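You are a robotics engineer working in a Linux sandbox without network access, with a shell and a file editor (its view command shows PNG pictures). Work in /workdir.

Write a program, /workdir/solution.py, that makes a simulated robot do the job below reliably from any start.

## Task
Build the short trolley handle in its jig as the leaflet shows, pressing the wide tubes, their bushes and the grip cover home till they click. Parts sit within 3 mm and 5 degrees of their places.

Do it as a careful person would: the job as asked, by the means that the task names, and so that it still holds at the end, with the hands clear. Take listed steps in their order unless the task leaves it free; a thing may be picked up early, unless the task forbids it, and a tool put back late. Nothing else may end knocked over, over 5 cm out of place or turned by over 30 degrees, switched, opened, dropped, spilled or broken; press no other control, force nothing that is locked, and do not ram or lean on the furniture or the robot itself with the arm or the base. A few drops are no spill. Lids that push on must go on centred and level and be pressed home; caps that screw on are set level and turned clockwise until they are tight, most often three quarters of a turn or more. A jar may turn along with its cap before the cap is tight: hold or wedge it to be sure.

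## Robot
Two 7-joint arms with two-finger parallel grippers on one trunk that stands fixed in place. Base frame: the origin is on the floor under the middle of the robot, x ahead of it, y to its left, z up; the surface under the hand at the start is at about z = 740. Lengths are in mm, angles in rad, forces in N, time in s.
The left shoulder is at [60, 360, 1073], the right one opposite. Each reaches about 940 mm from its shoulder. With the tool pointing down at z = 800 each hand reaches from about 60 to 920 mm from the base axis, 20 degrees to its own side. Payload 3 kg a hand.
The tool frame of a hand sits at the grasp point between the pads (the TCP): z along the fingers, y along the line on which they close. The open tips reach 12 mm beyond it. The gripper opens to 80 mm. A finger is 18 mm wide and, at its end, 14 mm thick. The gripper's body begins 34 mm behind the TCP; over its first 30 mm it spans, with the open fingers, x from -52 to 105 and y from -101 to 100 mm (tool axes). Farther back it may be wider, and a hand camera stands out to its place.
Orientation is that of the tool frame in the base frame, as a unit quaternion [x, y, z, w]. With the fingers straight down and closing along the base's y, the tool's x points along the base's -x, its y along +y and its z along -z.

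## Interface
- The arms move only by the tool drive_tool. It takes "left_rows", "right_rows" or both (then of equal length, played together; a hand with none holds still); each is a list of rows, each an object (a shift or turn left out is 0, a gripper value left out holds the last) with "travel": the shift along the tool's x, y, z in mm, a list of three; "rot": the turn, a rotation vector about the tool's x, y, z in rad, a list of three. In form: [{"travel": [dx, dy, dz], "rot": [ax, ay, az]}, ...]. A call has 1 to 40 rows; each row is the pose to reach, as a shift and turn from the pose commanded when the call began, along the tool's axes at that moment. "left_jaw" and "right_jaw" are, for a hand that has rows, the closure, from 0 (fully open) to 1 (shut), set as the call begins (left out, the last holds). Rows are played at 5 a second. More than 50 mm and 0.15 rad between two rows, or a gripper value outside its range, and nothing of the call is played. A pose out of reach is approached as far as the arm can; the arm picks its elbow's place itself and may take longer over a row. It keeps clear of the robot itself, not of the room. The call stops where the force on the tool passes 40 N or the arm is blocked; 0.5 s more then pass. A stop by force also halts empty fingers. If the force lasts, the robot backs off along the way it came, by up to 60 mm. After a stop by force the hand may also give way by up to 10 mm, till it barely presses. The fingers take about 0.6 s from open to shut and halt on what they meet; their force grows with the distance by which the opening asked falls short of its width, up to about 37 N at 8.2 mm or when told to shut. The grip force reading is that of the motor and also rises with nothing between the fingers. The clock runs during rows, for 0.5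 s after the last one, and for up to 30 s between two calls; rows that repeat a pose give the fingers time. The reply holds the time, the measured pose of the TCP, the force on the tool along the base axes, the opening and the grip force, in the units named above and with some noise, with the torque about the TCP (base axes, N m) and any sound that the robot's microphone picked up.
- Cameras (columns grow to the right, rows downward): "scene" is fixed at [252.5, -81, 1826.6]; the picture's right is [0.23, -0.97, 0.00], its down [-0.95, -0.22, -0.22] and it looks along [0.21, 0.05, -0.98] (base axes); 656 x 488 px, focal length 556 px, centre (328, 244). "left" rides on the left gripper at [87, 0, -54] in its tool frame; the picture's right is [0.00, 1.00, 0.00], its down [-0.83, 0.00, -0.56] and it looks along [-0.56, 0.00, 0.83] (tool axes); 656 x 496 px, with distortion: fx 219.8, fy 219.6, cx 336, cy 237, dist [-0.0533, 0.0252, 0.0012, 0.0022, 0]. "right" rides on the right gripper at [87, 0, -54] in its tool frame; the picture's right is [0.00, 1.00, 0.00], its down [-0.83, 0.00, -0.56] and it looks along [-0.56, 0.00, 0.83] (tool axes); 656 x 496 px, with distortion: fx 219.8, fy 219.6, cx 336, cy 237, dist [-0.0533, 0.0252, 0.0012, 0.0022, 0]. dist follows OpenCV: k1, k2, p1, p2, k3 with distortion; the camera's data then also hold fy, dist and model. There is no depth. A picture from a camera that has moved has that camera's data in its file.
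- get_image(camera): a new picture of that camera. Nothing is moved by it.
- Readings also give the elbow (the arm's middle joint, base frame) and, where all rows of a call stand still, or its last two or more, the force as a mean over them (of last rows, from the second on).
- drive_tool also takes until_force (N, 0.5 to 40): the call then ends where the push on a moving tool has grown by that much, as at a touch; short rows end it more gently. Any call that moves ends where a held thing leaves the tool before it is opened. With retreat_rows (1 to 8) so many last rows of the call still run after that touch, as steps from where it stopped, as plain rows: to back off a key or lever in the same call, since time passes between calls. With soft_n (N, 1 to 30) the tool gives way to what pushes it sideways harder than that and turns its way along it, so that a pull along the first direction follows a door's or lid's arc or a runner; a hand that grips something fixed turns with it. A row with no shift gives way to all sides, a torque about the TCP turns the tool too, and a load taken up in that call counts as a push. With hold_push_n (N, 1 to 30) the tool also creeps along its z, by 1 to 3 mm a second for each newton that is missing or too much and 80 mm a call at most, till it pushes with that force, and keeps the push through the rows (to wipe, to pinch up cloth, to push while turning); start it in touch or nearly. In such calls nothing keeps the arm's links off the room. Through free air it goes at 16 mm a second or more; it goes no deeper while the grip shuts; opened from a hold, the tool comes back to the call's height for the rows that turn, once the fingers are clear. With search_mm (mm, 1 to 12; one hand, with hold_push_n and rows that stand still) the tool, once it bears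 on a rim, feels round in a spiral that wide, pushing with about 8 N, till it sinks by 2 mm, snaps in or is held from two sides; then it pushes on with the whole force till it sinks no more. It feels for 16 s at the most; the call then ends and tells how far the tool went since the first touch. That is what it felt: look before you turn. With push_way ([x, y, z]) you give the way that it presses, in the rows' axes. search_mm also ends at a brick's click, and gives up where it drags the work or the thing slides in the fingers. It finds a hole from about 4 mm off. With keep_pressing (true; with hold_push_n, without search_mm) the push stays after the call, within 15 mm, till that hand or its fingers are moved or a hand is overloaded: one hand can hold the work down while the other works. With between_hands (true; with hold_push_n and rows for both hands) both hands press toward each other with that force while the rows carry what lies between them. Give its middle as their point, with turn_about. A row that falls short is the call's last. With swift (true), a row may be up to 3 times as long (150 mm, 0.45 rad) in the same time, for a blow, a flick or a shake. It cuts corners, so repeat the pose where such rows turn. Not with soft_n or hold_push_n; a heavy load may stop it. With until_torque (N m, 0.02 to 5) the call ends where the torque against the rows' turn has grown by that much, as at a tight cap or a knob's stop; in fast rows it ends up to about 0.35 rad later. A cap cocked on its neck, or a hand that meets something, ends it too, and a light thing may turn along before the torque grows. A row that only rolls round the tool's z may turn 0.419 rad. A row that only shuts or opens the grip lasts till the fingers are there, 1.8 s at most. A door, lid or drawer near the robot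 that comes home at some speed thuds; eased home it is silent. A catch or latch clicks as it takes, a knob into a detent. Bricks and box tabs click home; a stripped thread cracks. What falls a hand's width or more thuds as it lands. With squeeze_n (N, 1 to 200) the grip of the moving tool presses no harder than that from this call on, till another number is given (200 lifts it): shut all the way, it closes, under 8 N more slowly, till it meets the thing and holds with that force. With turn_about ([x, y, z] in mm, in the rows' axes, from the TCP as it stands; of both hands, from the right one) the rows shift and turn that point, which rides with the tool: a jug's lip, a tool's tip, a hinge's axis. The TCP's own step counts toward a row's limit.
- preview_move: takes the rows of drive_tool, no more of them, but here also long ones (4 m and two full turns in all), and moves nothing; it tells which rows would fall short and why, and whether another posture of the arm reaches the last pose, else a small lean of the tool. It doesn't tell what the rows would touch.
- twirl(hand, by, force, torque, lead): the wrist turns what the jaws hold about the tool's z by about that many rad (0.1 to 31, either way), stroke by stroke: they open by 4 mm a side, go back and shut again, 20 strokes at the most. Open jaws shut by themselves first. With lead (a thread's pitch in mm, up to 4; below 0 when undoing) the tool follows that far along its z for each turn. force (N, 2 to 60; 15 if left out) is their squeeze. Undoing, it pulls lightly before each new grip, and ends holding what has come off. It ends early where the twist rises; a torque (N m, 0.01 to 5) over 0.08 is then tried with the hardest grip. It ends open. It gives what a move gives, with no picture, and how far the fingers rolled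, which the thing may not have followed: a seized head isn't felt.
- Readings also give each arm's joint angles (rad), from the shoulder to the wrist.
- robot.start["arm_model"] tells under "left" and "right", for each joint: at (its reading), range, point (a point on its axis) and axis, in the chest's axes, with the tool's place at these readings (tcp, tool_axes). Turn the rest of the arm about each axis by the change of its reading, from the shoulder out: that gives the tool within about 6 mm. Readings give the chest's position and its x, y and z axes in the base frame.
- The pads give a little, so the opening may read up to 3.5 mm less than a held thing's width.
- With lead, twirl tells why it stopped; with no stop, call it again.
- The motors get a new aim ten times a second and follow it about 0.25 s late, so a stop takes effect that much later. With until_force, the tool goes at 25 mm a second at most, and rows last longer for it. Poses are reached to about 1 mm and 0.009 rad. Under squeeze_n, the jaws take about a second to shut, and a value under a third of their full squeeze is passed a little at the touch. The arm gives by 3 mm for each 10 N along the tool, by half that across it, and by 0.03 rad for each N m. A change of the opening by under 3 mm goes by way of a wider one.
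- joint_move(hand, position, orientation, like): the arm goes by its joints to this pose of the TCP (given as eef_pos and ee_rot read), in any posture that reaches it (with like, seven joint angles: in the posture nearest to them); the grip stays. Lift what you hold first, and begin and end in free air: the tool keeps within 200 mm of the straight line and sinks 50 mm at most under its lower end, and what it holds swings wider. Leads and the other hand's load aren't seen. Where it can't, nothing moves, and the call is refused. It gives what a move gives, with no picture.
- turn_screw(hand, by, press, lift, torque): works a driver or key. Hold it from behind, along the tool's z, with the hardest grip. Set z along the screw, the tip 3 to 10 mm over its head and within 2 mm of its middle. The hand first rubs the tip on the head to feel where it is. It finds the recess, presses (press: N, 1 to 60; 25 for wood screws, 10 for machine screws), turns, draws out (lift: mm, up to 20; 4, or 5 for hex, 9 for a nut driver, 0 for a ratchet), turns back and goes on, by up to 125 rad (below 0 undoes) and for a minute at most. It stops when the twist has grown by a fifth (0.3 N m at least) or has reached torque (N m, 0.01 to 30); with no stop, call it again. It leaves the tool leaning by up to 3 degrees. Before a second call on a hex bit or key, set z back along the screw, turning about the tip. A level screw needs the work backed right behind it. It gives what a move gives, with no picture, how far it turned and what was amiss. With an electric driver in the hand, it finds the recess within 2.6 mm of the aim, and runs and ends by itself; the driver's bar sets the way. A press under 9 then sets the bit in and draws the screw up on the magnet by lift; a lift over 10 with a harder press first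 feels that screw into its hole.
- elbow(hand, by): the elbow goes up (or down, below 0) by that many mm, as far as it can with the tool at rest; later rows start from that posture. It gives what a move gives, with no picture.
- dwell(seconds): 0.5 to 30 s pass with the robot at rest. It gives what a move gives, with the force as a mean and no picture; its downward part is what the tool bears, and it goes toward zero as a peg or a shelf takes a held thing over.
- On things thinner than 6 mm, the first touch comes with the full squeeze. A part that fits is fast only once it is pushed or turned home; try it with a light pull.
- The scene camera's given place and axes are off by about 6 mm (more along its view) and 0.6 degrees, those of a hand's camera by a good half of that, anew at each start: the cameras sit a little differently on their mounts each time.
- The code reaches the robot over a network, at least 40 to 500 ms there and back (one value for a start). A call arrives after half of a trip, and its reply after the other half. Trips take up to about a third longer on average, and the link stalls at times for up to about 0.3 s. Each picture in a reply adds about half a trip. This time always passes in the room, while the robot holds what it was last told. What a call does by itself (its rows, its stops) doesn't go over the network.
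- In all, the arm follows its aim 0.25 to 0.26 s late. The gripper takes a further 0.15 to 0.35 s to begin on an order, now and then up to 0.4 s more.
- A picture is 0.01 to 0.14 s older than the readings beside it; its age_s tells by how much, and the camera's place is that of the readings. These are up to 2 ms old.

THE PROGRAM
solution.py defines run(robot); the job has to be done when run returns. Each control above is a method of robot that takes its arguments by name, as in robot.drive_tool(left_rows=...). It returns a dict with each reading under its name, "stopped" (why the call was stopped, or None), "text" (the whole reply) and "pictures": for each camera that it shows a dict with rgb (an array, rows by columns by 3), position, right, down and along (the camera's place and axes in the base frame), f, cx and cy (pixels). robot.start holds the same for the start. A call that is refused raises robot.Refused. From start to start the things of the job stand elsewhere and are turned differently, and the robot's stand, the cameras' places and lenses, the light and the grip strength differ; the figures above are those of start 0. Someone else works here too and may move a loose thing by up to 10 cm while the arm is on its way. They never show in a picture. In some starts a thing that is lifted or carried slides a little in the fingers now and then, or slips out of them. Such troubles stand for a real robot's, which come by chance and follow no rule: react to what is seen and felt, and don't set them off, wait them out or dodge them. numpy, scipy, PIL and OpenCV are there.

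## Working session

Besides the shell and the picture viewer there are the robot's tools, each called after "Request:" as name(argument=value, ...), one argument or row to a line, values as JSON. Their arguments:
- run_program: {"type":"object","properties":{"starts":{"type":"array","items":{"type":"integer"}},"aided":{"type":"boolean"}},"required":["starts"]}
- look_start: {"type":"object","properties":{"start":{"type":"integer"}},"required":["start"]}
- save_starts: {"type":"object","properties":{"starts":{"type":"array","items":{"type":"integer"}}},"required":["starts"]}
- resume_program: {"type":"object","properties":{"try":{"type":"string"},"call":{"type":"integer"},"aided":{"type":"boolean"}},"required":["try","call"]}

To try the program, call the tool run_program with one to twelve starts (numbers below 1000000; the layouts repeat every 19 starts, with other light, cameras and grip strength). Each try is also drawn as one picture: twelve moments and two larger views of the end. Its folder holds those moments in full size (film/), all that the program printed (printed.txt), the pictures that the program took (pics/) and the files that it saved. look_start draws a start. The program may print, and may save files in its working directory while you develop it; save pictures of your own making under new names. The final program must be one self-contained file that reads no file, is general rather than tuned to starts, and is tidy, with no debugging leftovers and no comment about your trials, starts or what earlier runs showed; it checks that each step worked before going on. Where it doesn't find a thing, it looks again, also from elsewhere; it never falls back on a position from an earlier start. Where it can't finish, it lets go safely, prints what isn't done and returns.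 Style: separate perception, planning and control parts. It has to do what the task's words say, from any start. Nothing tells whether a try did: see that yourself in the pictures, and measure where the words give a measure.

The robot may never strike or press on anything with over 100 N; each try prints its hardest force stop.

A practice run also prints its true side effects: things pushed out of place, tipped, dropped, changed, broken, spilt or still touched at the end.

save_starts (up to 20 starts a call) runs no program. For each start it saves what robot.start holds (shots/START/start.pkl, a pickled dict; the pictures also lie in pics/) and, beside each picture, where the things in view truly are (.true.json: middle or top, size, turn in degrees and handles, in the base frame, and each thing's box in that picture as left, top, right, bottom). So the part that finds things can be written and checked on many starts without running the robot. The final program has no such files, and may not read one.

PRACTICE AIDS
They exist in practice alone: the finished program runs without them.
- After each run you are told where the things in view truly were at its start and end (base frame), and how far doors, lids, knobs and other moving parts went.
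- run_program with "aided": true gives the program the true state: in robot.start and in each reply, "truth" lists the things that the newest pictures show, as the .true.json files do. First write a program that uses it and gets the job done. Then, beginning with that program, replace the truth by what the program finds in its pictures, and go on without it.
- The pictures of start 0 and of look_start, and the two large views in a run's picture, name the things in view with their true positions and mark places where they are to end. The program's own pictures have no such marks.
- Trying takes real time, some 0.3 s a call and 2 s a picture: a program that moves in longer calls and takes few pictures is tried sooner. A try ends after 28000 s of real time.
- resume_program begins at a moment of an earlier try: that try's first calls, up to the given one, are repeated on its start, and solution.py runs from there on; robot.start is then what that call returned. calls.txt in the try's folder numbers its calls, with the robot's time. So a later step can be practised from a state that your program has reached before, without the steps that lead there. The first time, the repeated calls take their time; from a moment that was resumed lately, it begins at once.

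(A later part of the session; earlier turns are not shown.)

```bash
cd /workdir && ls && wc -l src/* && cat dev/build.sh && cat dev/ed.py && cat dev/t18.sh
```

```text
__pycache__
dev
keep
lay.py
pics
runs
shots
solution.py
src
start0
    37 src/00_head.py
   241 src/10_geometry.py
   112 src/20_parts.py
   300 src/30_view.py
   441 src/35_find.py
   109 src/40_arm.py
   505 src/50_plan.py
   146 src/60_control.py
   379 src/70_task.py
  2270 total
#!/bin/bash
cd /workdir
if [ "$1" = final ]; then cat src/*.py | grep -v '# DEV$' > solution.py
else cat src/*.py dev/fmt.py dev/rec.py $@ > solution.py; fi
python -m py_compile solution.py && wc -l solution.py
def sub(f,a,b):
    s=open(f).read(); assert s.count(a)==1,(f,a,s.count(a)); open(f,'w').write(s.replace(a,b))
def cut(f,a,b,new):
    """replace from marker a up to (not including) marker b; b=None: to the end"""
    s=open(f).read(); assert s.count(a)==1,(f,a,s.count(a)); i=s.index(a); j=len(s) if b is None else s.index(b,i+1); open(f,'w').write(s[:i]+new+s[j:])
HD,G,PT,V,F,A,P,C,T=['/workdir/src/'+n+'.py' for n in '00_head 10_geometry 20_parts 30_view 35_find 40_arm 50_plan 60_control 70_task'.split()]
cd /workdir; o=/tmp/t18_$1; shift; python dev/t18.py $o 0 $@ & python dev/t18.py $o 1 $@; wait
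python - <<P
import pickle,numpy as np
np.set_printoptions(precision=2,suppress=True,linewidth=200)
R=sum((pickle.load(open('$o'+k,'rb')) for k in '01'),[])
for n in sorted({r[2] for r in R}):
    A=np.array([r[3:] for r in R if r[2]==n]); print(f'{n:14}',len(A),'merit',np.quantile(A[:,0],(.01,.03,.1,.5)),'col',np.quantile(A[:,1],(.02,.1,.5)),'spill',np.quantile(A[:,2],(.98,.9)),'err',np.quantile(A[:,4],(.5,.9,.98)))
P
```

```bash
cd /workdir && cat src/00_head.py src/10_geometry.py src/20_parts.py
```

```text
import copy
import itertools
from contextlib import suppress
from dataclasses import dataclass, replace
from functools import cached_property, lru_cache

import cv2
import numpy as np
from scipy import ndimage
from scipy.spatial import ConvexHull, cKDTree
from scipy.spatial.transform import Rotation

PIXEL_ORIGIN = -0.5
LAST_FREE_ROW = 400
FINE_REACH = 3
LEAST_TIPPING_ANGLE = 0.14
FULL_OPENING = 80.0
AIM_FILTER = 0.3
ROW_TURN = 0.12
JOINT_MARGIN = 0.08
WRIST_RADIUS = 58.0
WORK_AREA = (750.0, 100.0), (420.0, 720.0)
SHOULDER = (60.0, 360.0)
HEADROOM = 18.0
TIP_GAP = 1.0
MEETING_HEIGHT = 1170.0
STAND_OFF = 110.0
SLACKS = 16.0, 9.0
MOST_LEAN = np.radians(52)
AWKWARD = 4.0
ATTEMPTS = 16
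LONGEST_SLIDE = 24
DOUBTFUL, LIKELY, SURE = 0.3, 0.52, 0.7
DEBUG = {}  # DEV
def log(*a): pass  # DEV
def trace(*a): pass  # DEV
def snapshot(*a): pass  # DEV


# ======================================================================
# Geometry: poses are 4 x 4 matrices, lengths mm, angles rad
# ======================================================================

X, Y, Z = np.eye(3)
DEG = np.pi / 180
BOTH = (1, -1)


def pose(rotation=np.eye(3), position=(0, 0, 0)):
    T = np.eye(4)
    T[:3, :3] = rotation
    T[:3, 3] = position
    return T


def shift(x=0.0, y=0.0, z=0.0):
    return pose(position=(x, y, z))


def turn(rotvec):
    return pose(cv2.Rodrigues(np.array(rotvec, float))[0])


def twist(v):
    """The pose made of the shift v[:3] and the rotation vector v[3:]."""
    T = turn(v[3:6])
    T[:3, 3] = v[:3]
    return T


def untwist(T):
    return np.r_[T[:3, 3], Rotation.from_matrix(T[:3, :3]).as_rotvec()]


def inverse(T):
    return pose(T[:3, :3].T, -T[:3, :3].T @ T[:3, 3])


def about(point, T):
    """The move T, made about a point instead of the origin."""
    return shift(*point) @ T @ shift(*-np.asarray(point))


def carry(T, points):
    """The points as one pose, or each of a stack of poses, places them."""
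    moved = np.asarray(points, float) @ T[..., :3, :3].swapaxes(-1, -2)
    return moved + (T[:3, 3] if T.ndim == 2 else T[:, None, :3, 3])


def lattice(*axes):
    return np.stack(np.meshgrid(*axes, indexing="ij"), -1).reshape(-1, len(axes))


def length(v):
    return np.linalg.norm(v, axis=-1)


def angle_between(A, B):
    return np.arccos(np.clip((np.sum(A[:3, :3] * B[:3, :3]) - 1) / 2, -1, 1))


def wrap(angle):
    return (angle + np.pi) % (2 * np.pi) - np.pi


def at_height(T, z):
    return shift(z=z - T[2, 3]) @ T


def stack(rotations, positions):
    """Many poses from as many rotations and positions."""
    poses = np.tile(np.eye(4), (len(positions), 1, 1))
    poses[:, :3, :3], poses[:, :3, 3] = rotations, positions
    return poses


class Block:
    """An upright prism with rounded corners, less the prisms in `holes`."""

    SIDES = np.array([X, Y, (X + Y) / 2 ** 0.5, (X - Y) / 2 ** 0.5, Z])

    def __init__(self, size, span, radius=0.0, at=(0, 0), holes=(), colour=None, rims=(0, 1)):
        self.half = np.array([size[0], size[1], span[1] - span[0]]) / 2
        self.centre = np.array([at[0], at[1], (span[0] + span[1]) / 2])
        self.span, self.radius, self.holes, self.colour, self.rims = span, radius, holes, colour, rims
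        corner = (self.half[0] + self.half[1] - 2 * radius) / 2 ** 0.5 + radius
        self.extent = np.array([self.half[0], self.half[1], corner, corner, self.half[2]])
        self.corners = self.centre + self.half * list(itertools.product(BOTH, repeat=3))

    def holds(self, points, grow=0.0):
        return np.all(np.abs((points - self.centre) @ self.SIDES.T) <= self.extent + grow, -1)

    def skin(self, step):
        points = lattice(*(np.linspace(-h, h, int(2 * h / step) + 2) for h in self.half))
        points = points[np.any(np.abs(points) == self.half, 1)]
        core = np.clip(points[:, :2], self.radius - self.half[:2], self.half[:2] - self.radius)
        out = points[:, :2] - core
        points[:, :2] = core + out * np.minimum(1, self.radius / (length(out) + 1e-9))[:, None]
        return points + self.centre

    def crossing(self, eye, rays, grow):
        """Where the rays from the eye enter and leave the prism, in ray lengths."""
        offset = self.SIDES @ (self.centre - eye)
        slope = 1 / (self.SIDES @ rays.T + 1e-12)
        middle, reach = offset[:, None] * slope, (self.extent + grow)[:, None] * np.abs(slope)
        return (middle - reach).max(0), (middle + reach).min(0)

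    def outline(self, z, step):
        """Points round the prism at height z, and the step from each to the next."""
        core, points = self.half[:2] - self.radius, []
        corners = core * np.array([[1, 1], [-1, 1], [-1, -1], [1, -1], [1, 1]])
        for k in range(4):
            out = np.array([-np.sin(k * np.pi / 2), np.cos(k * np.pi / 2)])
            n = int(self.radius * np.pi / 2 / step + 0.53)
            for a in (k + (np.arange(n) + 0.5) / max(n, 1)) * np.pi / 2:
                way = np.array([np.cos(a), np.sin(a)]) * self.radius
                points.append([*(corners[k] + way), z, -way[1] * np.pi / 2 / n, way[0] * np.pi / 2 / n, 0])
            side = corners[k + 1] - corners[k]
            n = min(int(length(side) / step + 0.53), 60)
            for t in (np.arange(n) + 0.5) / max(n, 1):
                points.append([*(corners[k] + t * side + out * self.radius), z, *(side / n), 0])
        return np.reshape(points, (-1, 6)) + [*self.centre[:2], 0, 0, 0, 0]

    def flanks(self, eye, step):
        """Points on the two upright lines that bound the prism as the eye sees it."""
        way = eye[:2] - self.centre[:2]
        if np.all(np.abs(way) < self.half[:2] + 1):
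            return np.zeros((0, 6))
        corners = (self.half[:2] - self.radius) * np.array([[1, 1], [-1, 1], [-1, -1], [1, -1]])
        rays = corners - way
        ahead = np.arctan2(-way[1], -way[0])
        bearings = wrap(np.arctan2(rays[:, 1], rays[:, 0]) - ahead)
        n = max(int(2 * self.half[2] / step + 0.53), 1)
        points = []
        for sign in (1, -1):
            grazing = bearings + sign * np.arcsin(np.minimum(self.radius / length(rays), 1))
            k = np.argmax(sign * grazing)
            a = ahead + grazing[k]
            spot = self.centre[:2] + corners[k] + sign * self.radius * np.array([-np.sin(a), np.cos(a)])
            rise = 2 * self.half[2] / n
            points += [[*spot, self.span[0] + (i + 0.5) * rise, 0, 0, rise] for i in range(n)]
        return np.array(points)


class Shape:
    """A rigid thing made of blocks. Its frame lies in the middle of its underside."""

    STEP = 1.5

    def __init__(self, name, colour, blocks, reversible=False):
        self.name, self.colour, self.blocks = name, colour, blocks
        self.colours = sorted({b.colour or colour for b in blocks})
        self.corners = np.vstack([block.corners for block in blocks])
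        self.low, self.high = self.corners.min(0), self.corners.max(0)
        self.size, self.centre = self.high - self.low, (self.high + self.low) / 2
        self.radius = length(self.size) / 2
        self.round = len(blocks) == 1 and blocks[0].radius == blocks[0].half[0]
        self.symmetries = [about(self.centre, turn(axis * np.pi)) for axis in (0 * Z, Z, X, Y)[:2 + 2 * reversible]]
        self.rims = [b.outline(b.span[k], self.STEP)
                     for solid in blocks for b in (solid, *solid.holes) for k in b.rims]

    def turn_between(self, A, B):
        """The angle by which two poses of the shape differ, as far as that can be seen."""
        if self.round:
            return np.arccos(min(abs(A[:3, 2] @ B[:3, 2]), 1))
        return min(angle_between(A @ S, B) for S in self.symmetries)

    @lru_cache
    def skin(self, step):
        """Points on the outside of the blocks, about `step` apart."""
        return np.vstack([block.skin(step) for block in self.blocks])

    def holds(self, points, grow=0.0):
        """The number of the block in whose matter each point lies, or -1."""
        which = np.full(len(points), -1)
        for k, block in enumerate(self.blocks):
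            hollow = np.any([hole.holds(points, -grow) for hole in block.holes], 0)
            which[block.holds(points, grow) & ~hollow] = k
        return which

    def scatter(self, grow):
        return np.random.default_rng(0).uniform(self.low - grow, self.high + grow, (6000, 3))

    @cached_property
    def matter(self):
        """Points spread through the matter, by colour."""
        points = self.scatter(0)
        points = points[self.holds(points) >= 0][:120]
        colours = np.array([self.blocks[k].colour or self.colour for k in self.holds(points)])
        return {str(colour): points[colours == colour] for colour in set(colours)}

    @cached_property
    def halo(self):
        """Points in the air round the shape."""
        points = self.scatter(9)
        near, far = (np.any([b.holds(points, grow) for b in self.blocks], 0) for grow in (4, 9))
        return points[far & ~near][:80]

    @cached_property
    def balance(self):
        points = self.scatter(0)
        return np.mean([carry(S, points[self.holds(points) >= 0].mean(0)) for S in self.symmetries], 0)

    @cached_property
    def rests(self):
        """The different poses in which it stays on a level surface, with its centre over the origin."""
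        rests = []
        for *down, offset in sorted(ConvexHull(self.corners).equations.tolist(), key=lambda face: face[2]):
            twins = [S[:3, :3] @ down for S in self.symmetries]
            if any(max(twins @ -T[2, :3]) > 0.999 or self.round and abs(down[2] + T[2, 2]) < 0.01 for T in rests):
                continue
            T = pose(Rotation.align_vectors([-Z], [down])[0].as_matrix())
            T = shift(*-carry(T, self.centre)[:2], -offset) @ T
            placed, balance = carry(T, self.corners), carry(T, self.balance)
            sides = ConvexHull(placed[placed[:, 2] < 0.3, :2]).equations
            if -np.max(sides @ [*balance[:2], 1]) > balance[2] * np.tan(LEAST_TIPPING_ANGLE):
                rests.append(T)
        return rests

    def edges(self, eye):
        """Edge points, their steps and their curve numbers for an eye in the shape's frame."""
        curves = self.rims + [b.flanks(eye, self.STEP) for b in self.blocks]
        data = np.vstack(curves)
        return data[:, :3], data[:, 3:], np.repeat(np.arange(len(curves)), [len(c) for c in curves])

    def cast(self, eye, rays, grow=0.0):
        """How far each ray goes till it hits the shape (inf: it misses), and which block it hits."""
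        depth, which = np.full(len(rays), np.inf), np.zeros(len(rays), int)
        for k, block in enumerate(self.blocks):
            enter, leave = block.crossing(eye, rays, grow * (1 + block.radius / 4))
            near = np.flatnonzero((enter < leave) & (leave > 0))
            enter, leave = enter[near], leave[near]
            gaps = [hole.crossing(eye, rays[near], abs(grow) + 0.01) for hole in block.holes]
            for start, end in gaps + gaps[-2::-1]:
                enter = np.where((start <= enter) & (enter < end), end, enter)
            hit = (enter < leave) & (enter < depth[near])
            depth[near[hit]], which[near[hit]] = enter[hit], k
        return depth, which


# ======================================================================
# The kit: its parts, and the leaflet's steps
# ======================================================================

TABLE = 740.0
LEGS = (70, -70)


def funnel(mouth, bore, span, at=(0, 0)):
    """A bore whose upper end is chamfered."""
    low, high = span
    return [Block(mouth, (high - 1.6, high), 1, at, rims=(1,)), Block(bore, (low, high - 1.6), 0, at)]


def cylinder(diameter, span, at=(0, 0), **options):
    return Block((diameter, diameter), span, diameter / 2, at, **options)


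JIG = Shape("jig", "green", [
    Block((249.6, 83.7), (0, 9.4), 3),
    Block((198, 49.3), (9.4, 14.3), 3, holes=[Block((191.3, 41), (9.4, 14.3))], colour="metal"),
    *(cylinder(10.5, (9.4, 10.4), (116 * i, 33 * j), colour="metal", rims=(0,)) for i in BOTH for j in BOTH),
    *(cylinder(9, (9.4, 14.4), (116 * i, 33 * j), colour="metal", rims=()) for i in BOTH for j in BOTH)])
FOOT = Shape("foot bracket", "black", [
    Block((189.6, 39.7), (0, 15.4), 3),
    *(Block((36.2, 28.1), (15.4, 33.6), 3, (x, 0), funnel((31.7, 23.8), (28.6, 20.6), (15.8, 33.6), (x, 0)))
      for x in LEGS)])
WIDE_TUBE = Shape("wide tube", "gloss", [
    Block((27.7, 19.8), (0, 80), 2.5, holes=[Block((24.2, 16.2), (0, 80), 1)])], reversible=True)
BUSH = Shape("guide bush", "white", [
    Block((36, 27.9), (0, 9.7), 3, holes=[Block((30, 22), (0, 8), 1), Block((22.7, 14.5), (8, 9.7), rims=())]),
    Block((29.8, 21.9), (9.7, 21.8), 3, holes=funnel((26.1, 17.7), (22.7, 14.5), (8, 21.8)))])
NARROW_TUBE = Shape("narrow tube", "steel", [
    Block((22, 13.9), (0, 13.6), 2.5, colour="black"),
    Block((22, 13.9), (13.6, 119.8), 2.5, holes=[Block((18.5, 10.3), (40, 119.8), 1, rims=(1,))], rims=(1,))])
BEZEL = Shape("top bezel", "grey", [
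    Block((191.7, 39.5), (0, 11.9), 6,
          holes=[hole for x in LEGS for hole in funnel((34.2, 26), (31, 23.1), (0, 11.9), (x, 0))])])
SHELL = Shape("grip shell", "black", [
    Block((175.9, 33.8), (12.2, 29.7), 6, holes=[
        Block((170.2, 28), (15.9, 29.7)),
        *(hole for x in LEGS for hole in funnel((10.1, 10.1), (7, 7), (12.2, 15.9), (x, 0)))]),
    *(Block((30.5, 22.7), (0, 12.2), 3, (x, 0), [Block((25.5, 17.5), (0, 12.2), 1, (x, 0), rims=(0,))])
      for x in LEGS),
    *(cylinder(7, (15.9, 27), (30 * i, 0)) for i in BOTH),
    *(Block((3.8, 6.3), (15.9, 43.8), 0, (52.1 * i, 10.6 * j)) for i in BOTH for j in BOTH),
    *(Block((6, 11.6), (15.9, 43.8), 0, (81.9 * i, 0)) for i in BOTH)])
SPRING = Shape("return spring", "coil", [cylinder(12, (0, 22))], reversible=True)
ROD = Shape("push rod", "brass", [cylinder(5.9, (0, 104.6))], reversible=True)
BAR = Shape("button bar", "white", [
    Block((155.6, 13.9), (0, 5.7), 1), Block((35.6, 13.6), (5.7, 19), 3, colour="red")])
COVER = Shape("grip cover", "grey", [
    Block((175.7, 34.1), (0, 18.4), 6, holes=[Block((37.8, 15.4), (15.7, 18.4)), Block((170.6, 28.6), (0, 15.7))])])
TUBE_STAND = Shape("tube stand", "beige", [
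    Block((183.5, 115.6), (0, 7.2), 3),
    *(block for y in (30, -30) for block in (
        Block((36, 28.1), (7.2, 21.6), 3, (-62, y), [Block((30, 22), (7.2, 21.6), 0, (-62, y))]),
        Block((30, 22.3), (7.2, 25.6), 3, (4, y), [Block((24, 16), (7.2, 25.6), 0, (4, y))]),
        cylinder(15.7, (7.2, 29.5), (64, y), holes=[cylinder(8, (7.2, 29.5), (64, y))])))])
SPRING_STAND = Shape("spring stand", "beige", [
    Block((79.9, 35.7), (0, 5.3), 3), *(cylinder(6, (5.3, 16), (22 * i, 0)) for i in BOTH)])
LEAFLET = Shape("leaflet", "white", [Block((420, 320), (0, 2))])
LEAFLET_ROOM = Shape("room for the leaflet", "white", [Block((430, 340), (0, 7))])
JIG.rests = TUBE_STAND.rests = SPRING_STAND.rests = [np.eye(4)]
LEAFLET.rests = [turn(X * 55 * DEG) @ shift(y=160)]
LEAFLET.matter = {"white": lattice(np.linspace(-206, 206, 16), (-157, -152, -145, -130, -100), [1])}
LEAFLET.halo = carry(inverse(LEAFLET.rests[0]), np.vstack([
    lattice(np.linspace(-200, 200, 16), (-4, -10, -25), [2]), lattice((-235, -215, 215, 235), (10, 30, 50), [2])]))

PARTS = BAR, FOOT, SHELL, BEZEL, COVER, WIDE_TUBE, NARROW_TUBE, ROD, BUSH, SPRING   # the plainest to see first
STAND_SLOTS = [(shape, shift(x, y, 8)) for shape, x in ((NARROW_TUBE, 4), (ROD, 64)) for y in (30, -30)]


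@dataclass(frozen=True)
class Step:
    """One part going to its seat, `x` along the jig and `z` over the table."""

    shape: Shape
    x: float
    z: float
    entry: float            # how far over its seat it first meets the others
    press: float = 8.0      # the force that seats it
    drop: float = 0.0       # from how far over its seat it slides home by itself
    clicks: bool = False

    @property
    def seat(self):
        return shift(self.x, 0, self.z)


STEPS = [
    Step(FOOT, 0, 10, entry=5),
    *(Step(WIDE_TUBE, x, 26, entry=18, press=12, clicks=True) for x in LEGS),
    *(Step(BUSH, x, 98, entry=8, press=12, clicks=True) for x in LEGS),
    *(Step(NARROW_TUBE, x, 26, entry=94) for x in LEGS),
    Step(BEZEL, 0, 108, entry=12),
    Step(SHELL, 0, 134, entry=12),
    *(Step(SPRING, 30 * side, 150, entry=12, press=0, drop=4) for side in BOTH),
    *(Step(ROD, x, 66, entry=84, press=0, drop=36) for x in LEGS),
    Step(BAR, 0, 172, entry=6, press=0),
    Step(COVER, 0, 164, entry=14, press=12, clicks=True)]


@lru_cache
def fingers(opening):
    """The fingers as they stand before the hand's camera, in the tool frame."""
    return Shape("fingers", "metal", [block for side in BOTH for block in (
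        Block((20, 15), (-7, 13), at=(0, side * (opening / 2 + 7))),
        Block((23, 22), (-22, -5), at=(0, side * (opening / 2 + 14))),
        Block((26, 24), (-40, -22), at=(0, side * (opening / 2 + 20))))])
```

```bash
cd /workdir && cat src/30_view.py
```

```text
# ======================================================================
# Perception: pictures, and how well a shape fits them
# ======================================================================

# Ranges of lightness, redness and blueness, as logarithms of the ratio to the table's.
COLOURS = {
    "table": [(-0.70, 0.22), (-0.035, 0.032), (-0.028, 0.028)],
    "green": [(-1.20, -0.15), (-0.30, -0.04), (-0.13, -0.01)],
    "metal": [(-1.30, 0.40), (-0.10, 0.17), (0.00, 0.10)],
    "black": [(-3.00, -0.60), (-0.09, 0.28), (-0.04, 0.19)],
    "gloss": [(-3.00, 0.20), (0.07, 0.28), (0.05, 0.20)],
    "grey": [(-0.75, 0.14), (0.08, 0.19), (0.05, 0.12)],
    "white": [(-0.55, 0.70), (0.10, 0.23), (-0.012, 0.058)],
    "beige": [(-0.60, 0.60), (0.12, 0.26), (-0.14, -0.018)],
    "steel": [(-0.42, 0.60), (0.04, 0.22), (-0.09, 0.11)],
    "coil": [(-0.70, 0.35), (0.04, 0.19), (0.008, 0.095)],
    "brass": [(-0.90, 0.50), (0.12, 0.55), (-1.00, -0.13)],
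    "red": [(-1.30, 0.10), (0.52, 1.60), (-0.09, 0.09)]}
COLOUR_BLUR = np.array([0.15, 0.025, 0.02], np.float32)


def camera_pose(picture):
    axes = np.transpose([picture["right"], picture["down"], picture["along"]])
    return pose(Rotation.from_matrix(axes).as_matrix(), picture["position"])


def tones(rgb):
    """Lightness, redness and blueness of each pixel against the table, the commonest greenish colour."""
    red, green, blue = cv2.split(np.log(cv2.GaussianBlur(rgb.astype(np.float32), (0, 0), 0.6) + 12))
    tone = np.dstack([(red + green + blue) / 3, red - green, blue - green])
    some = tone[::4, ::4].reshape(-1, 3)
    some = some[(some[:, 1] + some[:, 2] < -0.12) & (some[:, 0] > 4.3)]
    if len(some):
        votes = cKDTree(some * [0.15, 1, 1]).query_ball_point(some[::40] * [0.15, 1, 1], 0.015, return_length=True)
        mode = some[::40][votes.argmax()]
        tone -= np.median(some[length((some - mode) * [0.15, 1, 1]) < 0.035], 0)
    tone[..., 1] -= 0.07 * np.clip(tone[..., 0], -0.5, 0.3)
    return tone


class View:
    """A picture of a hand's camera, freed of the lens's distortion, and the hand's state at that time."""

    def __init__(self, picture, hand):
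        self.hand, self.tool, self.opening = hand, hand.tool, hand.opening
        self.focal = np.array([picture["f"], picture.get("fy", picture["f"])])
        self.middle = np.array([picture["cx"], picture["cy"]]) + PIXEL_ORIGIN
        self.lens = np.vstack([np.c_[np.diag(self.focal), self.middle], Z])
        self.size = picture["rgb"].shape[1], LAST_FREE_ROW
        maps = cv2.initUndistortRectifyMap(self.lens, np.array(picture.get("dist", np.zeros(5)), float),
                                           None, self.lens, self.size, cv2.CV_32FC1)
        self.rgb = cv2.remap(np.asarray(picture["rgb"], np.uint8), *maps, cv2.INTER_CUBIC,
                             borderMode=cv2.BORDER_REPLICATE)
        whole = cv2.remap(np.ones(picture["rgb"].shape[:2], np.uint8), *maps, cv2.INTER_NEAREST)
        self.field = ndimage.binary_erosion(whole, iterations=5)
        tone = cv2.split(tones(self.rgb) / COLOUR_BLUR)
        self.shares = {}
        for colour, ranges in COLOURS.items():
            limits = (ranges / COLOUR_BLUR[:, None]).tolist()
            depth = np.min([np.minimum(t - low, high - t) for t, (low, high) in zip(tone, limits)], 0)
            self.shares[colour] = (255 * np.clip(depth + 0.5, 0, 1)).astype(np.uint8)
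        self.shares["gloss"] = np.maximum(self.shares["gloss"], self.shares["black"])

    @property
    def camera(self):
        return self.tool @ self.hand.mount

    def evidence(self, *colours):
        """For each pixel: 1 if it has one of the colours, -1 if it shows the table, else 0."""
        table = self.shares["table"] / np.float32(255)
        return np.max([self.shares[c] for c in colours], 0) / np.float32(255) * (1 - table) - table

    def pixels(self, points):
        """Pixels of points given in the camera's frame; far outside for those behind it."""
        return np.clip(points[:, :2] / np.maximum(points[:, 2:], 1e-3), -30, 30) * self.focal + self.middle

    def rays(self, pixels):
        return np.c_[(pixels - self.middle) / self.focal, np.ones(len(pixels))]

    def inside(self, pixels):
        return self.field[tuple(np.clip(pixels, 0, np.array(self.size) - 1).astype(int).T[::-1])]

    def screens(self, things):
        """The fingers and the things, as (shape, pose in the camera's frame)."""
        into = inverse(self.camera)
        return [(fingers(round(self.opening)), into @ self.tool), *((t.shape, into @ t.pose) for t in things)]

    def cover(self, bodies, colours=COLOURS):
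        """The pixels in and next to the outlines of the bodies' blocks of these colours."""
        mask = np.zeros(self.size[::-1], np.uint8)
        for shape, T in bodies:
            for block in shape.blocks:
                points = carry(T, block.corners)
                if points[:, 2].min() < 20:
                    points = carry(T, block.skin(20))
                    points = points[points[:, 2] > 10]
                if len(points) and (block.colour or shape.colour) in colours:
                    cv2.fillConvexPoly(mask, cv2.convexHull(np.rint(self.pixels(points)).astype(np.int32)), 1)
        return cv2.dilate(mask, np.ones((5, 5), np.uint8)) > 0


def sample(image, pixels):
    grid = pixels.astype(np.float32).reshape(-1, pixels.shape[-2], 2) if pixels.size else np.zeros((1, 1, 2), "f")
    values = cv2.remap(image, grid, None, cv2.INTER_LINEAR, borderMode=cv2.BORDER_REPLICATE)
    return np.resize(values, pixels.shape[:-1] + image.shape[2:]).astype(np.float32)


def unhidden(points, bodies):
    """Which points (camera frame) none of the bodies (shape, pose in the camera's frame) hides."""
    free = np.ones(len(points), bool)
    for shape, T in bodies:
        centre = carry(T, shape.centre)
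        along = np.clip(points @ centre / np.sum(points ** 2, 1), 0, 1)
        near = np.flatnonzero(free & (length(points * along[:, None] - centre) < shape.radius + 1))
        if len(near):
            depth, _ = shape.cast(inverse(T)[:3, 3], points[near] @ T[:3, :3], -0.2)
            free[near] = depth > 1
    return free


class Edges:
    """The edges of a shape that a view shows, and where its picture has them."""

    def __init__(self, view, shape, T, screens):
        self.view, self.shape = view, shape
        eye = inverse(T)[:3, 3]
        points, steps, curves = shape.edges(eye)
        keep = np.flatnonzero(view.inside(view.pixels(carry(T, points))))
        keep = keep[unhidden(carry(T, points[keep]), [(shape, T), *screens])]
        self.points, curves = points[keep], curves[keep]
        self.pixels = pixels = view.pixels(carry(T, self.points))
        along = view.pixels(carry(T, self.points + steps[keep])) - pixels
        spacing = length(along) + 1e-9
        self.along = along / spacing[:, None]
        self.across = self.along[:, ::-1] * [1, -1]
        self.share = np.minimum(spacing / 3, 1)
        before, beyond = (np.isfinite(shape.cast(eye, view.rays(pixels + side * self.across) @ T[:3, :3])[0])
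                          for side in (-0.8, 0.8))
        self.outward = before * 1.0 - beyond
        self.room = np.full(len(keep), 20.0)
        if len(keep):
            a, b = cKDTree(pixels).query_pairs(5, output_type="ndarray").T
            twins = (curves[a] != curves[b]) & (np.abs(np.sum(self.along[a] * self.along[b], 1)) > 0.9)
            a, b = a[twins], b[twins]
            gap = np.abs(np.sum((pixels[a] - pixels[b]) * self.across[a], 1))
            np.minimum.at(self.room, np.r_[a, b], np.r_[gap, gap])

    @cached_property
    def evidence(self):
        return self.view.evidence(*self.shape.colours)

    def seek(self, T, reach):
        """Looks across each edge, `reach` pixels to either side, for the step in colour.

        From afar, and for a coil, only the outline counts, where the shape's own colour ends.
        """
        outline = reach > FINE_REACH or self.shape.colour == "coil"
        pixels = self.view.pixels(carry(T, self.points))
        offsets = np.arange(-np.ceil(reach) - 1.5, np.ceil(reach) + 1.6, 0.5)
        line = pixels[:, None] + offsets[:, None] * self.across[:, None]
        image = self.evidence if outline else self.view.rgb
        profile = sum(sample(image, line + s * self.along[:, None]) for s in (-1.2, 0, 1.2)) / 3
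        profile = ndimage.gaussian_filter1d(profile, 2.0 if outline else 1.3, axis=1, order=1, mode="nearest")
        slope = np.maximum(-50 * profile * self.outward[:, None], 0) if outline else 2 * length(profile) / 3 ** 0.5
        slope, offsets = slope[:, 2:-2], offsets[2:-2]
        peak = (slope[:, 1:-1] >= slope[:, :-2]) & (slope[:, 1:-1] > slope[:, 2:])
        merit = peak * np.sqrt(slope[:, 1:-1]) * np.exp(-(offsets[1:-1] / reach) ** 2)
        k, rows = merit.argmax(1) + 1, np.arange(len(pixels))
        before, top, after = slope[rows, k - 1], slope[rows, k], slope[rows, k + 1]
        offset = offsets[k] + np.clip(0.25 * (after - before) / (2 * top - before - after + 1e-9), -0.3, 0.3)
        self.found = pixels + offset[:, None] * self.across
        self.strength = np.clip((top - 1.5) / 8, 0, 1) * (merit.max(1) > 0)
        self.weight = self.share * self.strength * (0.5 if outline else np.clip((self.room / 4) ** 2, 0.1, 1))

    def misses(self, T):
        return np.sum((self.view.pixels(carry(T, self.points)) - self.found) * self.across, 1)

    def hits(self, T, reach):
        """For each point, from 0 to 1: how nearly a plain edge runs through it."""
        self.seek(T, reach)
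        return np.minimum(3 * self.strength, 1) * np.exp(-(2 * self.misses(T) / reach) ** 2)


def fit_edges(sights, spread, reaches=(9, 5, 2.5, 1.5)):
    """Fits parameters so that the shapes' edges lie on those of the pictures.

    A sight is (view, shape, place, screens), where place(x) is the shape's pose in the camera's
    frame. `spread` tells how far each parameter may be from 0.
    """
    scale = np.diag(np.array(spread, float))[:, np.flatnonzero(spread)]
    x, unit = np.zeros(scale.shape[1]), np.eye(scale.shape[1])
    for reach in reaches:
        seen = [(Edges(view, shape, place(scale @ x), screens), place) for view, shape, place, screens in sights]
        seen = [(edges, place) for edges, place in seen if len(edges.points)]
        for _ in range(2 if seen else 0):
            for edges, place in seen:
                edges.seek(place(scale @ x), reach)
            miss, *nudged = (np.concatenate([edges.misses(place(scale @ (x + d))) for edges, place in seen])
                             for d in (0, *unit * 1e-4))
            slopes = (np.array(nudged) - miss).T / 1e-4
            weight, step = np.concatenate([edges.weight for edges, _ in seen]), np.zeros(len(x))
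            for _ in range(4):
                w = weight / (1 + ((miss + slopes @ step) / (0.4 * reach)) ** 2) ** 2
                step = -np.linalg.solve(slopes.T @ (slopes * w[:, None]) + unit, slopes.T @ (w * miss) + x)
            x = x + step
    return scale @ x


@dataclass(eq=False)
class Thing:
    """A shape at a pose in the base frame."""

    shape: Shape
    pose: np.ndarray
    level: bool = True      # it rests on the table in one of its shape's rests
    merit: float = 0.0      # how well the pictures showed it there, up to 1

    @property
    def centre(self):
        return carry(self.pose, self.shape.centre)

    @property
    def uprightness(self):
        return max((self.pose @ S)[2, 2] for S in self.shape.symmetries)

    @property
    def upright(self):
        return self.uprightness > 0.99

    def skin(self, step):
        return carry(self.pose, self.shape.skin(step))

    def overlaps(self, other):
        points = carry(inverse(other.pose) @ self.pose, np.vstack(list(self.shape.matter.values())))
        return np.mean(other.shape.holds(points) >= 0) > 0.15 or length(self.centre - other.centre) < min(
            *self.shape.size, *other.shape.size) * 0.8


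def matter_seen(thing, view, screens):
    """The evidence for the thing's colour at those points of it that the view shows."""
    found = []
    for colour, points in thing.shape.matter.items():
        points = carry(inverse(view.camera) @ thing.pose, points)
        points = points[view.inside(view.pixels(points))]
        points = points[unhidden(points, screens)]
        found += list(sample(view.evidence(colour), view.pixels(points))) if len(points) else []
    return np.array(found)


def likeness(thing, views, others):
    """How well the views show the thing: its colour within its outline and not beyond, and its edges."""
    colour, spill, lines = np.zeros((3, 2))
    for view in views:
        T, screens = inverse(view.camera) @ thing.pose, view.screens(others)
        found = matter_seen(thing, view, screens)
        colour += found.sum(), len(found)
        edges = Edges(view, thing.shape, T, screens)
        if len(edges.points):
            lines += edges.share @ edges.hits(T, 2), edges.share.sum()
            beyond = edges.pixels + 3 * edges.across * edges.outward[:, None]
            share = edges.share * np.abs(edges.outward) * unhidden(2000 * view.rays(beyond), [(thing.shape, T), *screens])
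            spill += share @ np.maximum(sample(view.evidence(thing.shape.colour), beyond), 0), share.sum()
    colour, spill, lines = (total / (count + 5) for total, count in (colour, spill, lines))
    DEBUG['like'] = np.array([colour, spill, lines])  # DEV
    mirrors_table = thing.shape.colour == "steel" and abs(thing.pose[2, 2]) > 0.9
    return (max(colour - spill, lines - 0.35 if mirrors_table else -2) + lines) / 2


def definition(thing, view, nudge):
    """How well the view shows those edges of the thing that the nudge would shift."""
    T, nudged = (inverse(view.camera) @ place for place in (thing.pose, nudge @ thing.pose))
    edges = Edges(view, thing.shape, T, view.screens([]))
    if not len(edges.points):
        return 0.0
    hits = (edges.hits(T, 2) + edges.hits(T, FINE_REACH + 2)) / 2
    shares = edges.share * np.minimum((edges.misses(nudged) - edges.misses(T)) ** 2, 1)
    return shares @ hits / (shares.sum() + 1)


def refit(thing, views, others, spread=None, frame=np.eye(4), **options):
    """The thing as the views place it. `spread` is its freedom along and about the axes of `frame`."""
    if spread is None:
        spread = [6, 6, 0, 0, 0, 0.2] if thing.level else [6, 6, 6, 0.2, 0.2, 0.2]
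    pivot = pose(frame[:3, :3], thing.centre)
    rest = inverse(pivot) @ thing.pose
    x = fit_edges([(view, thing.shape, lambda x, into=inverse(view.camera) @ pivot: into @ twist(x) @ rest,
                    view.screens(others)) for view in views], spread, **options)
    fitted = Thing(thing.shape, pivot @ twist(x) @ rest, thing.level)
    fitted.merit = likeness(fitted, views, others)
    fitted.note = DEBUG['like']  # DEV
    return fitted


def best_views(thing, views, others, count):
    """The views that show most of the thing, and largest."""
    worth = [len(matter_seen(thing, view, view.screens(others))) / length(view.camera[:3, 3] - thing.centre) ** 2
             for view in views]
    return [views[k] for k in np.argsort(worth)[::-1][:count] if worth[k] > 0]
```

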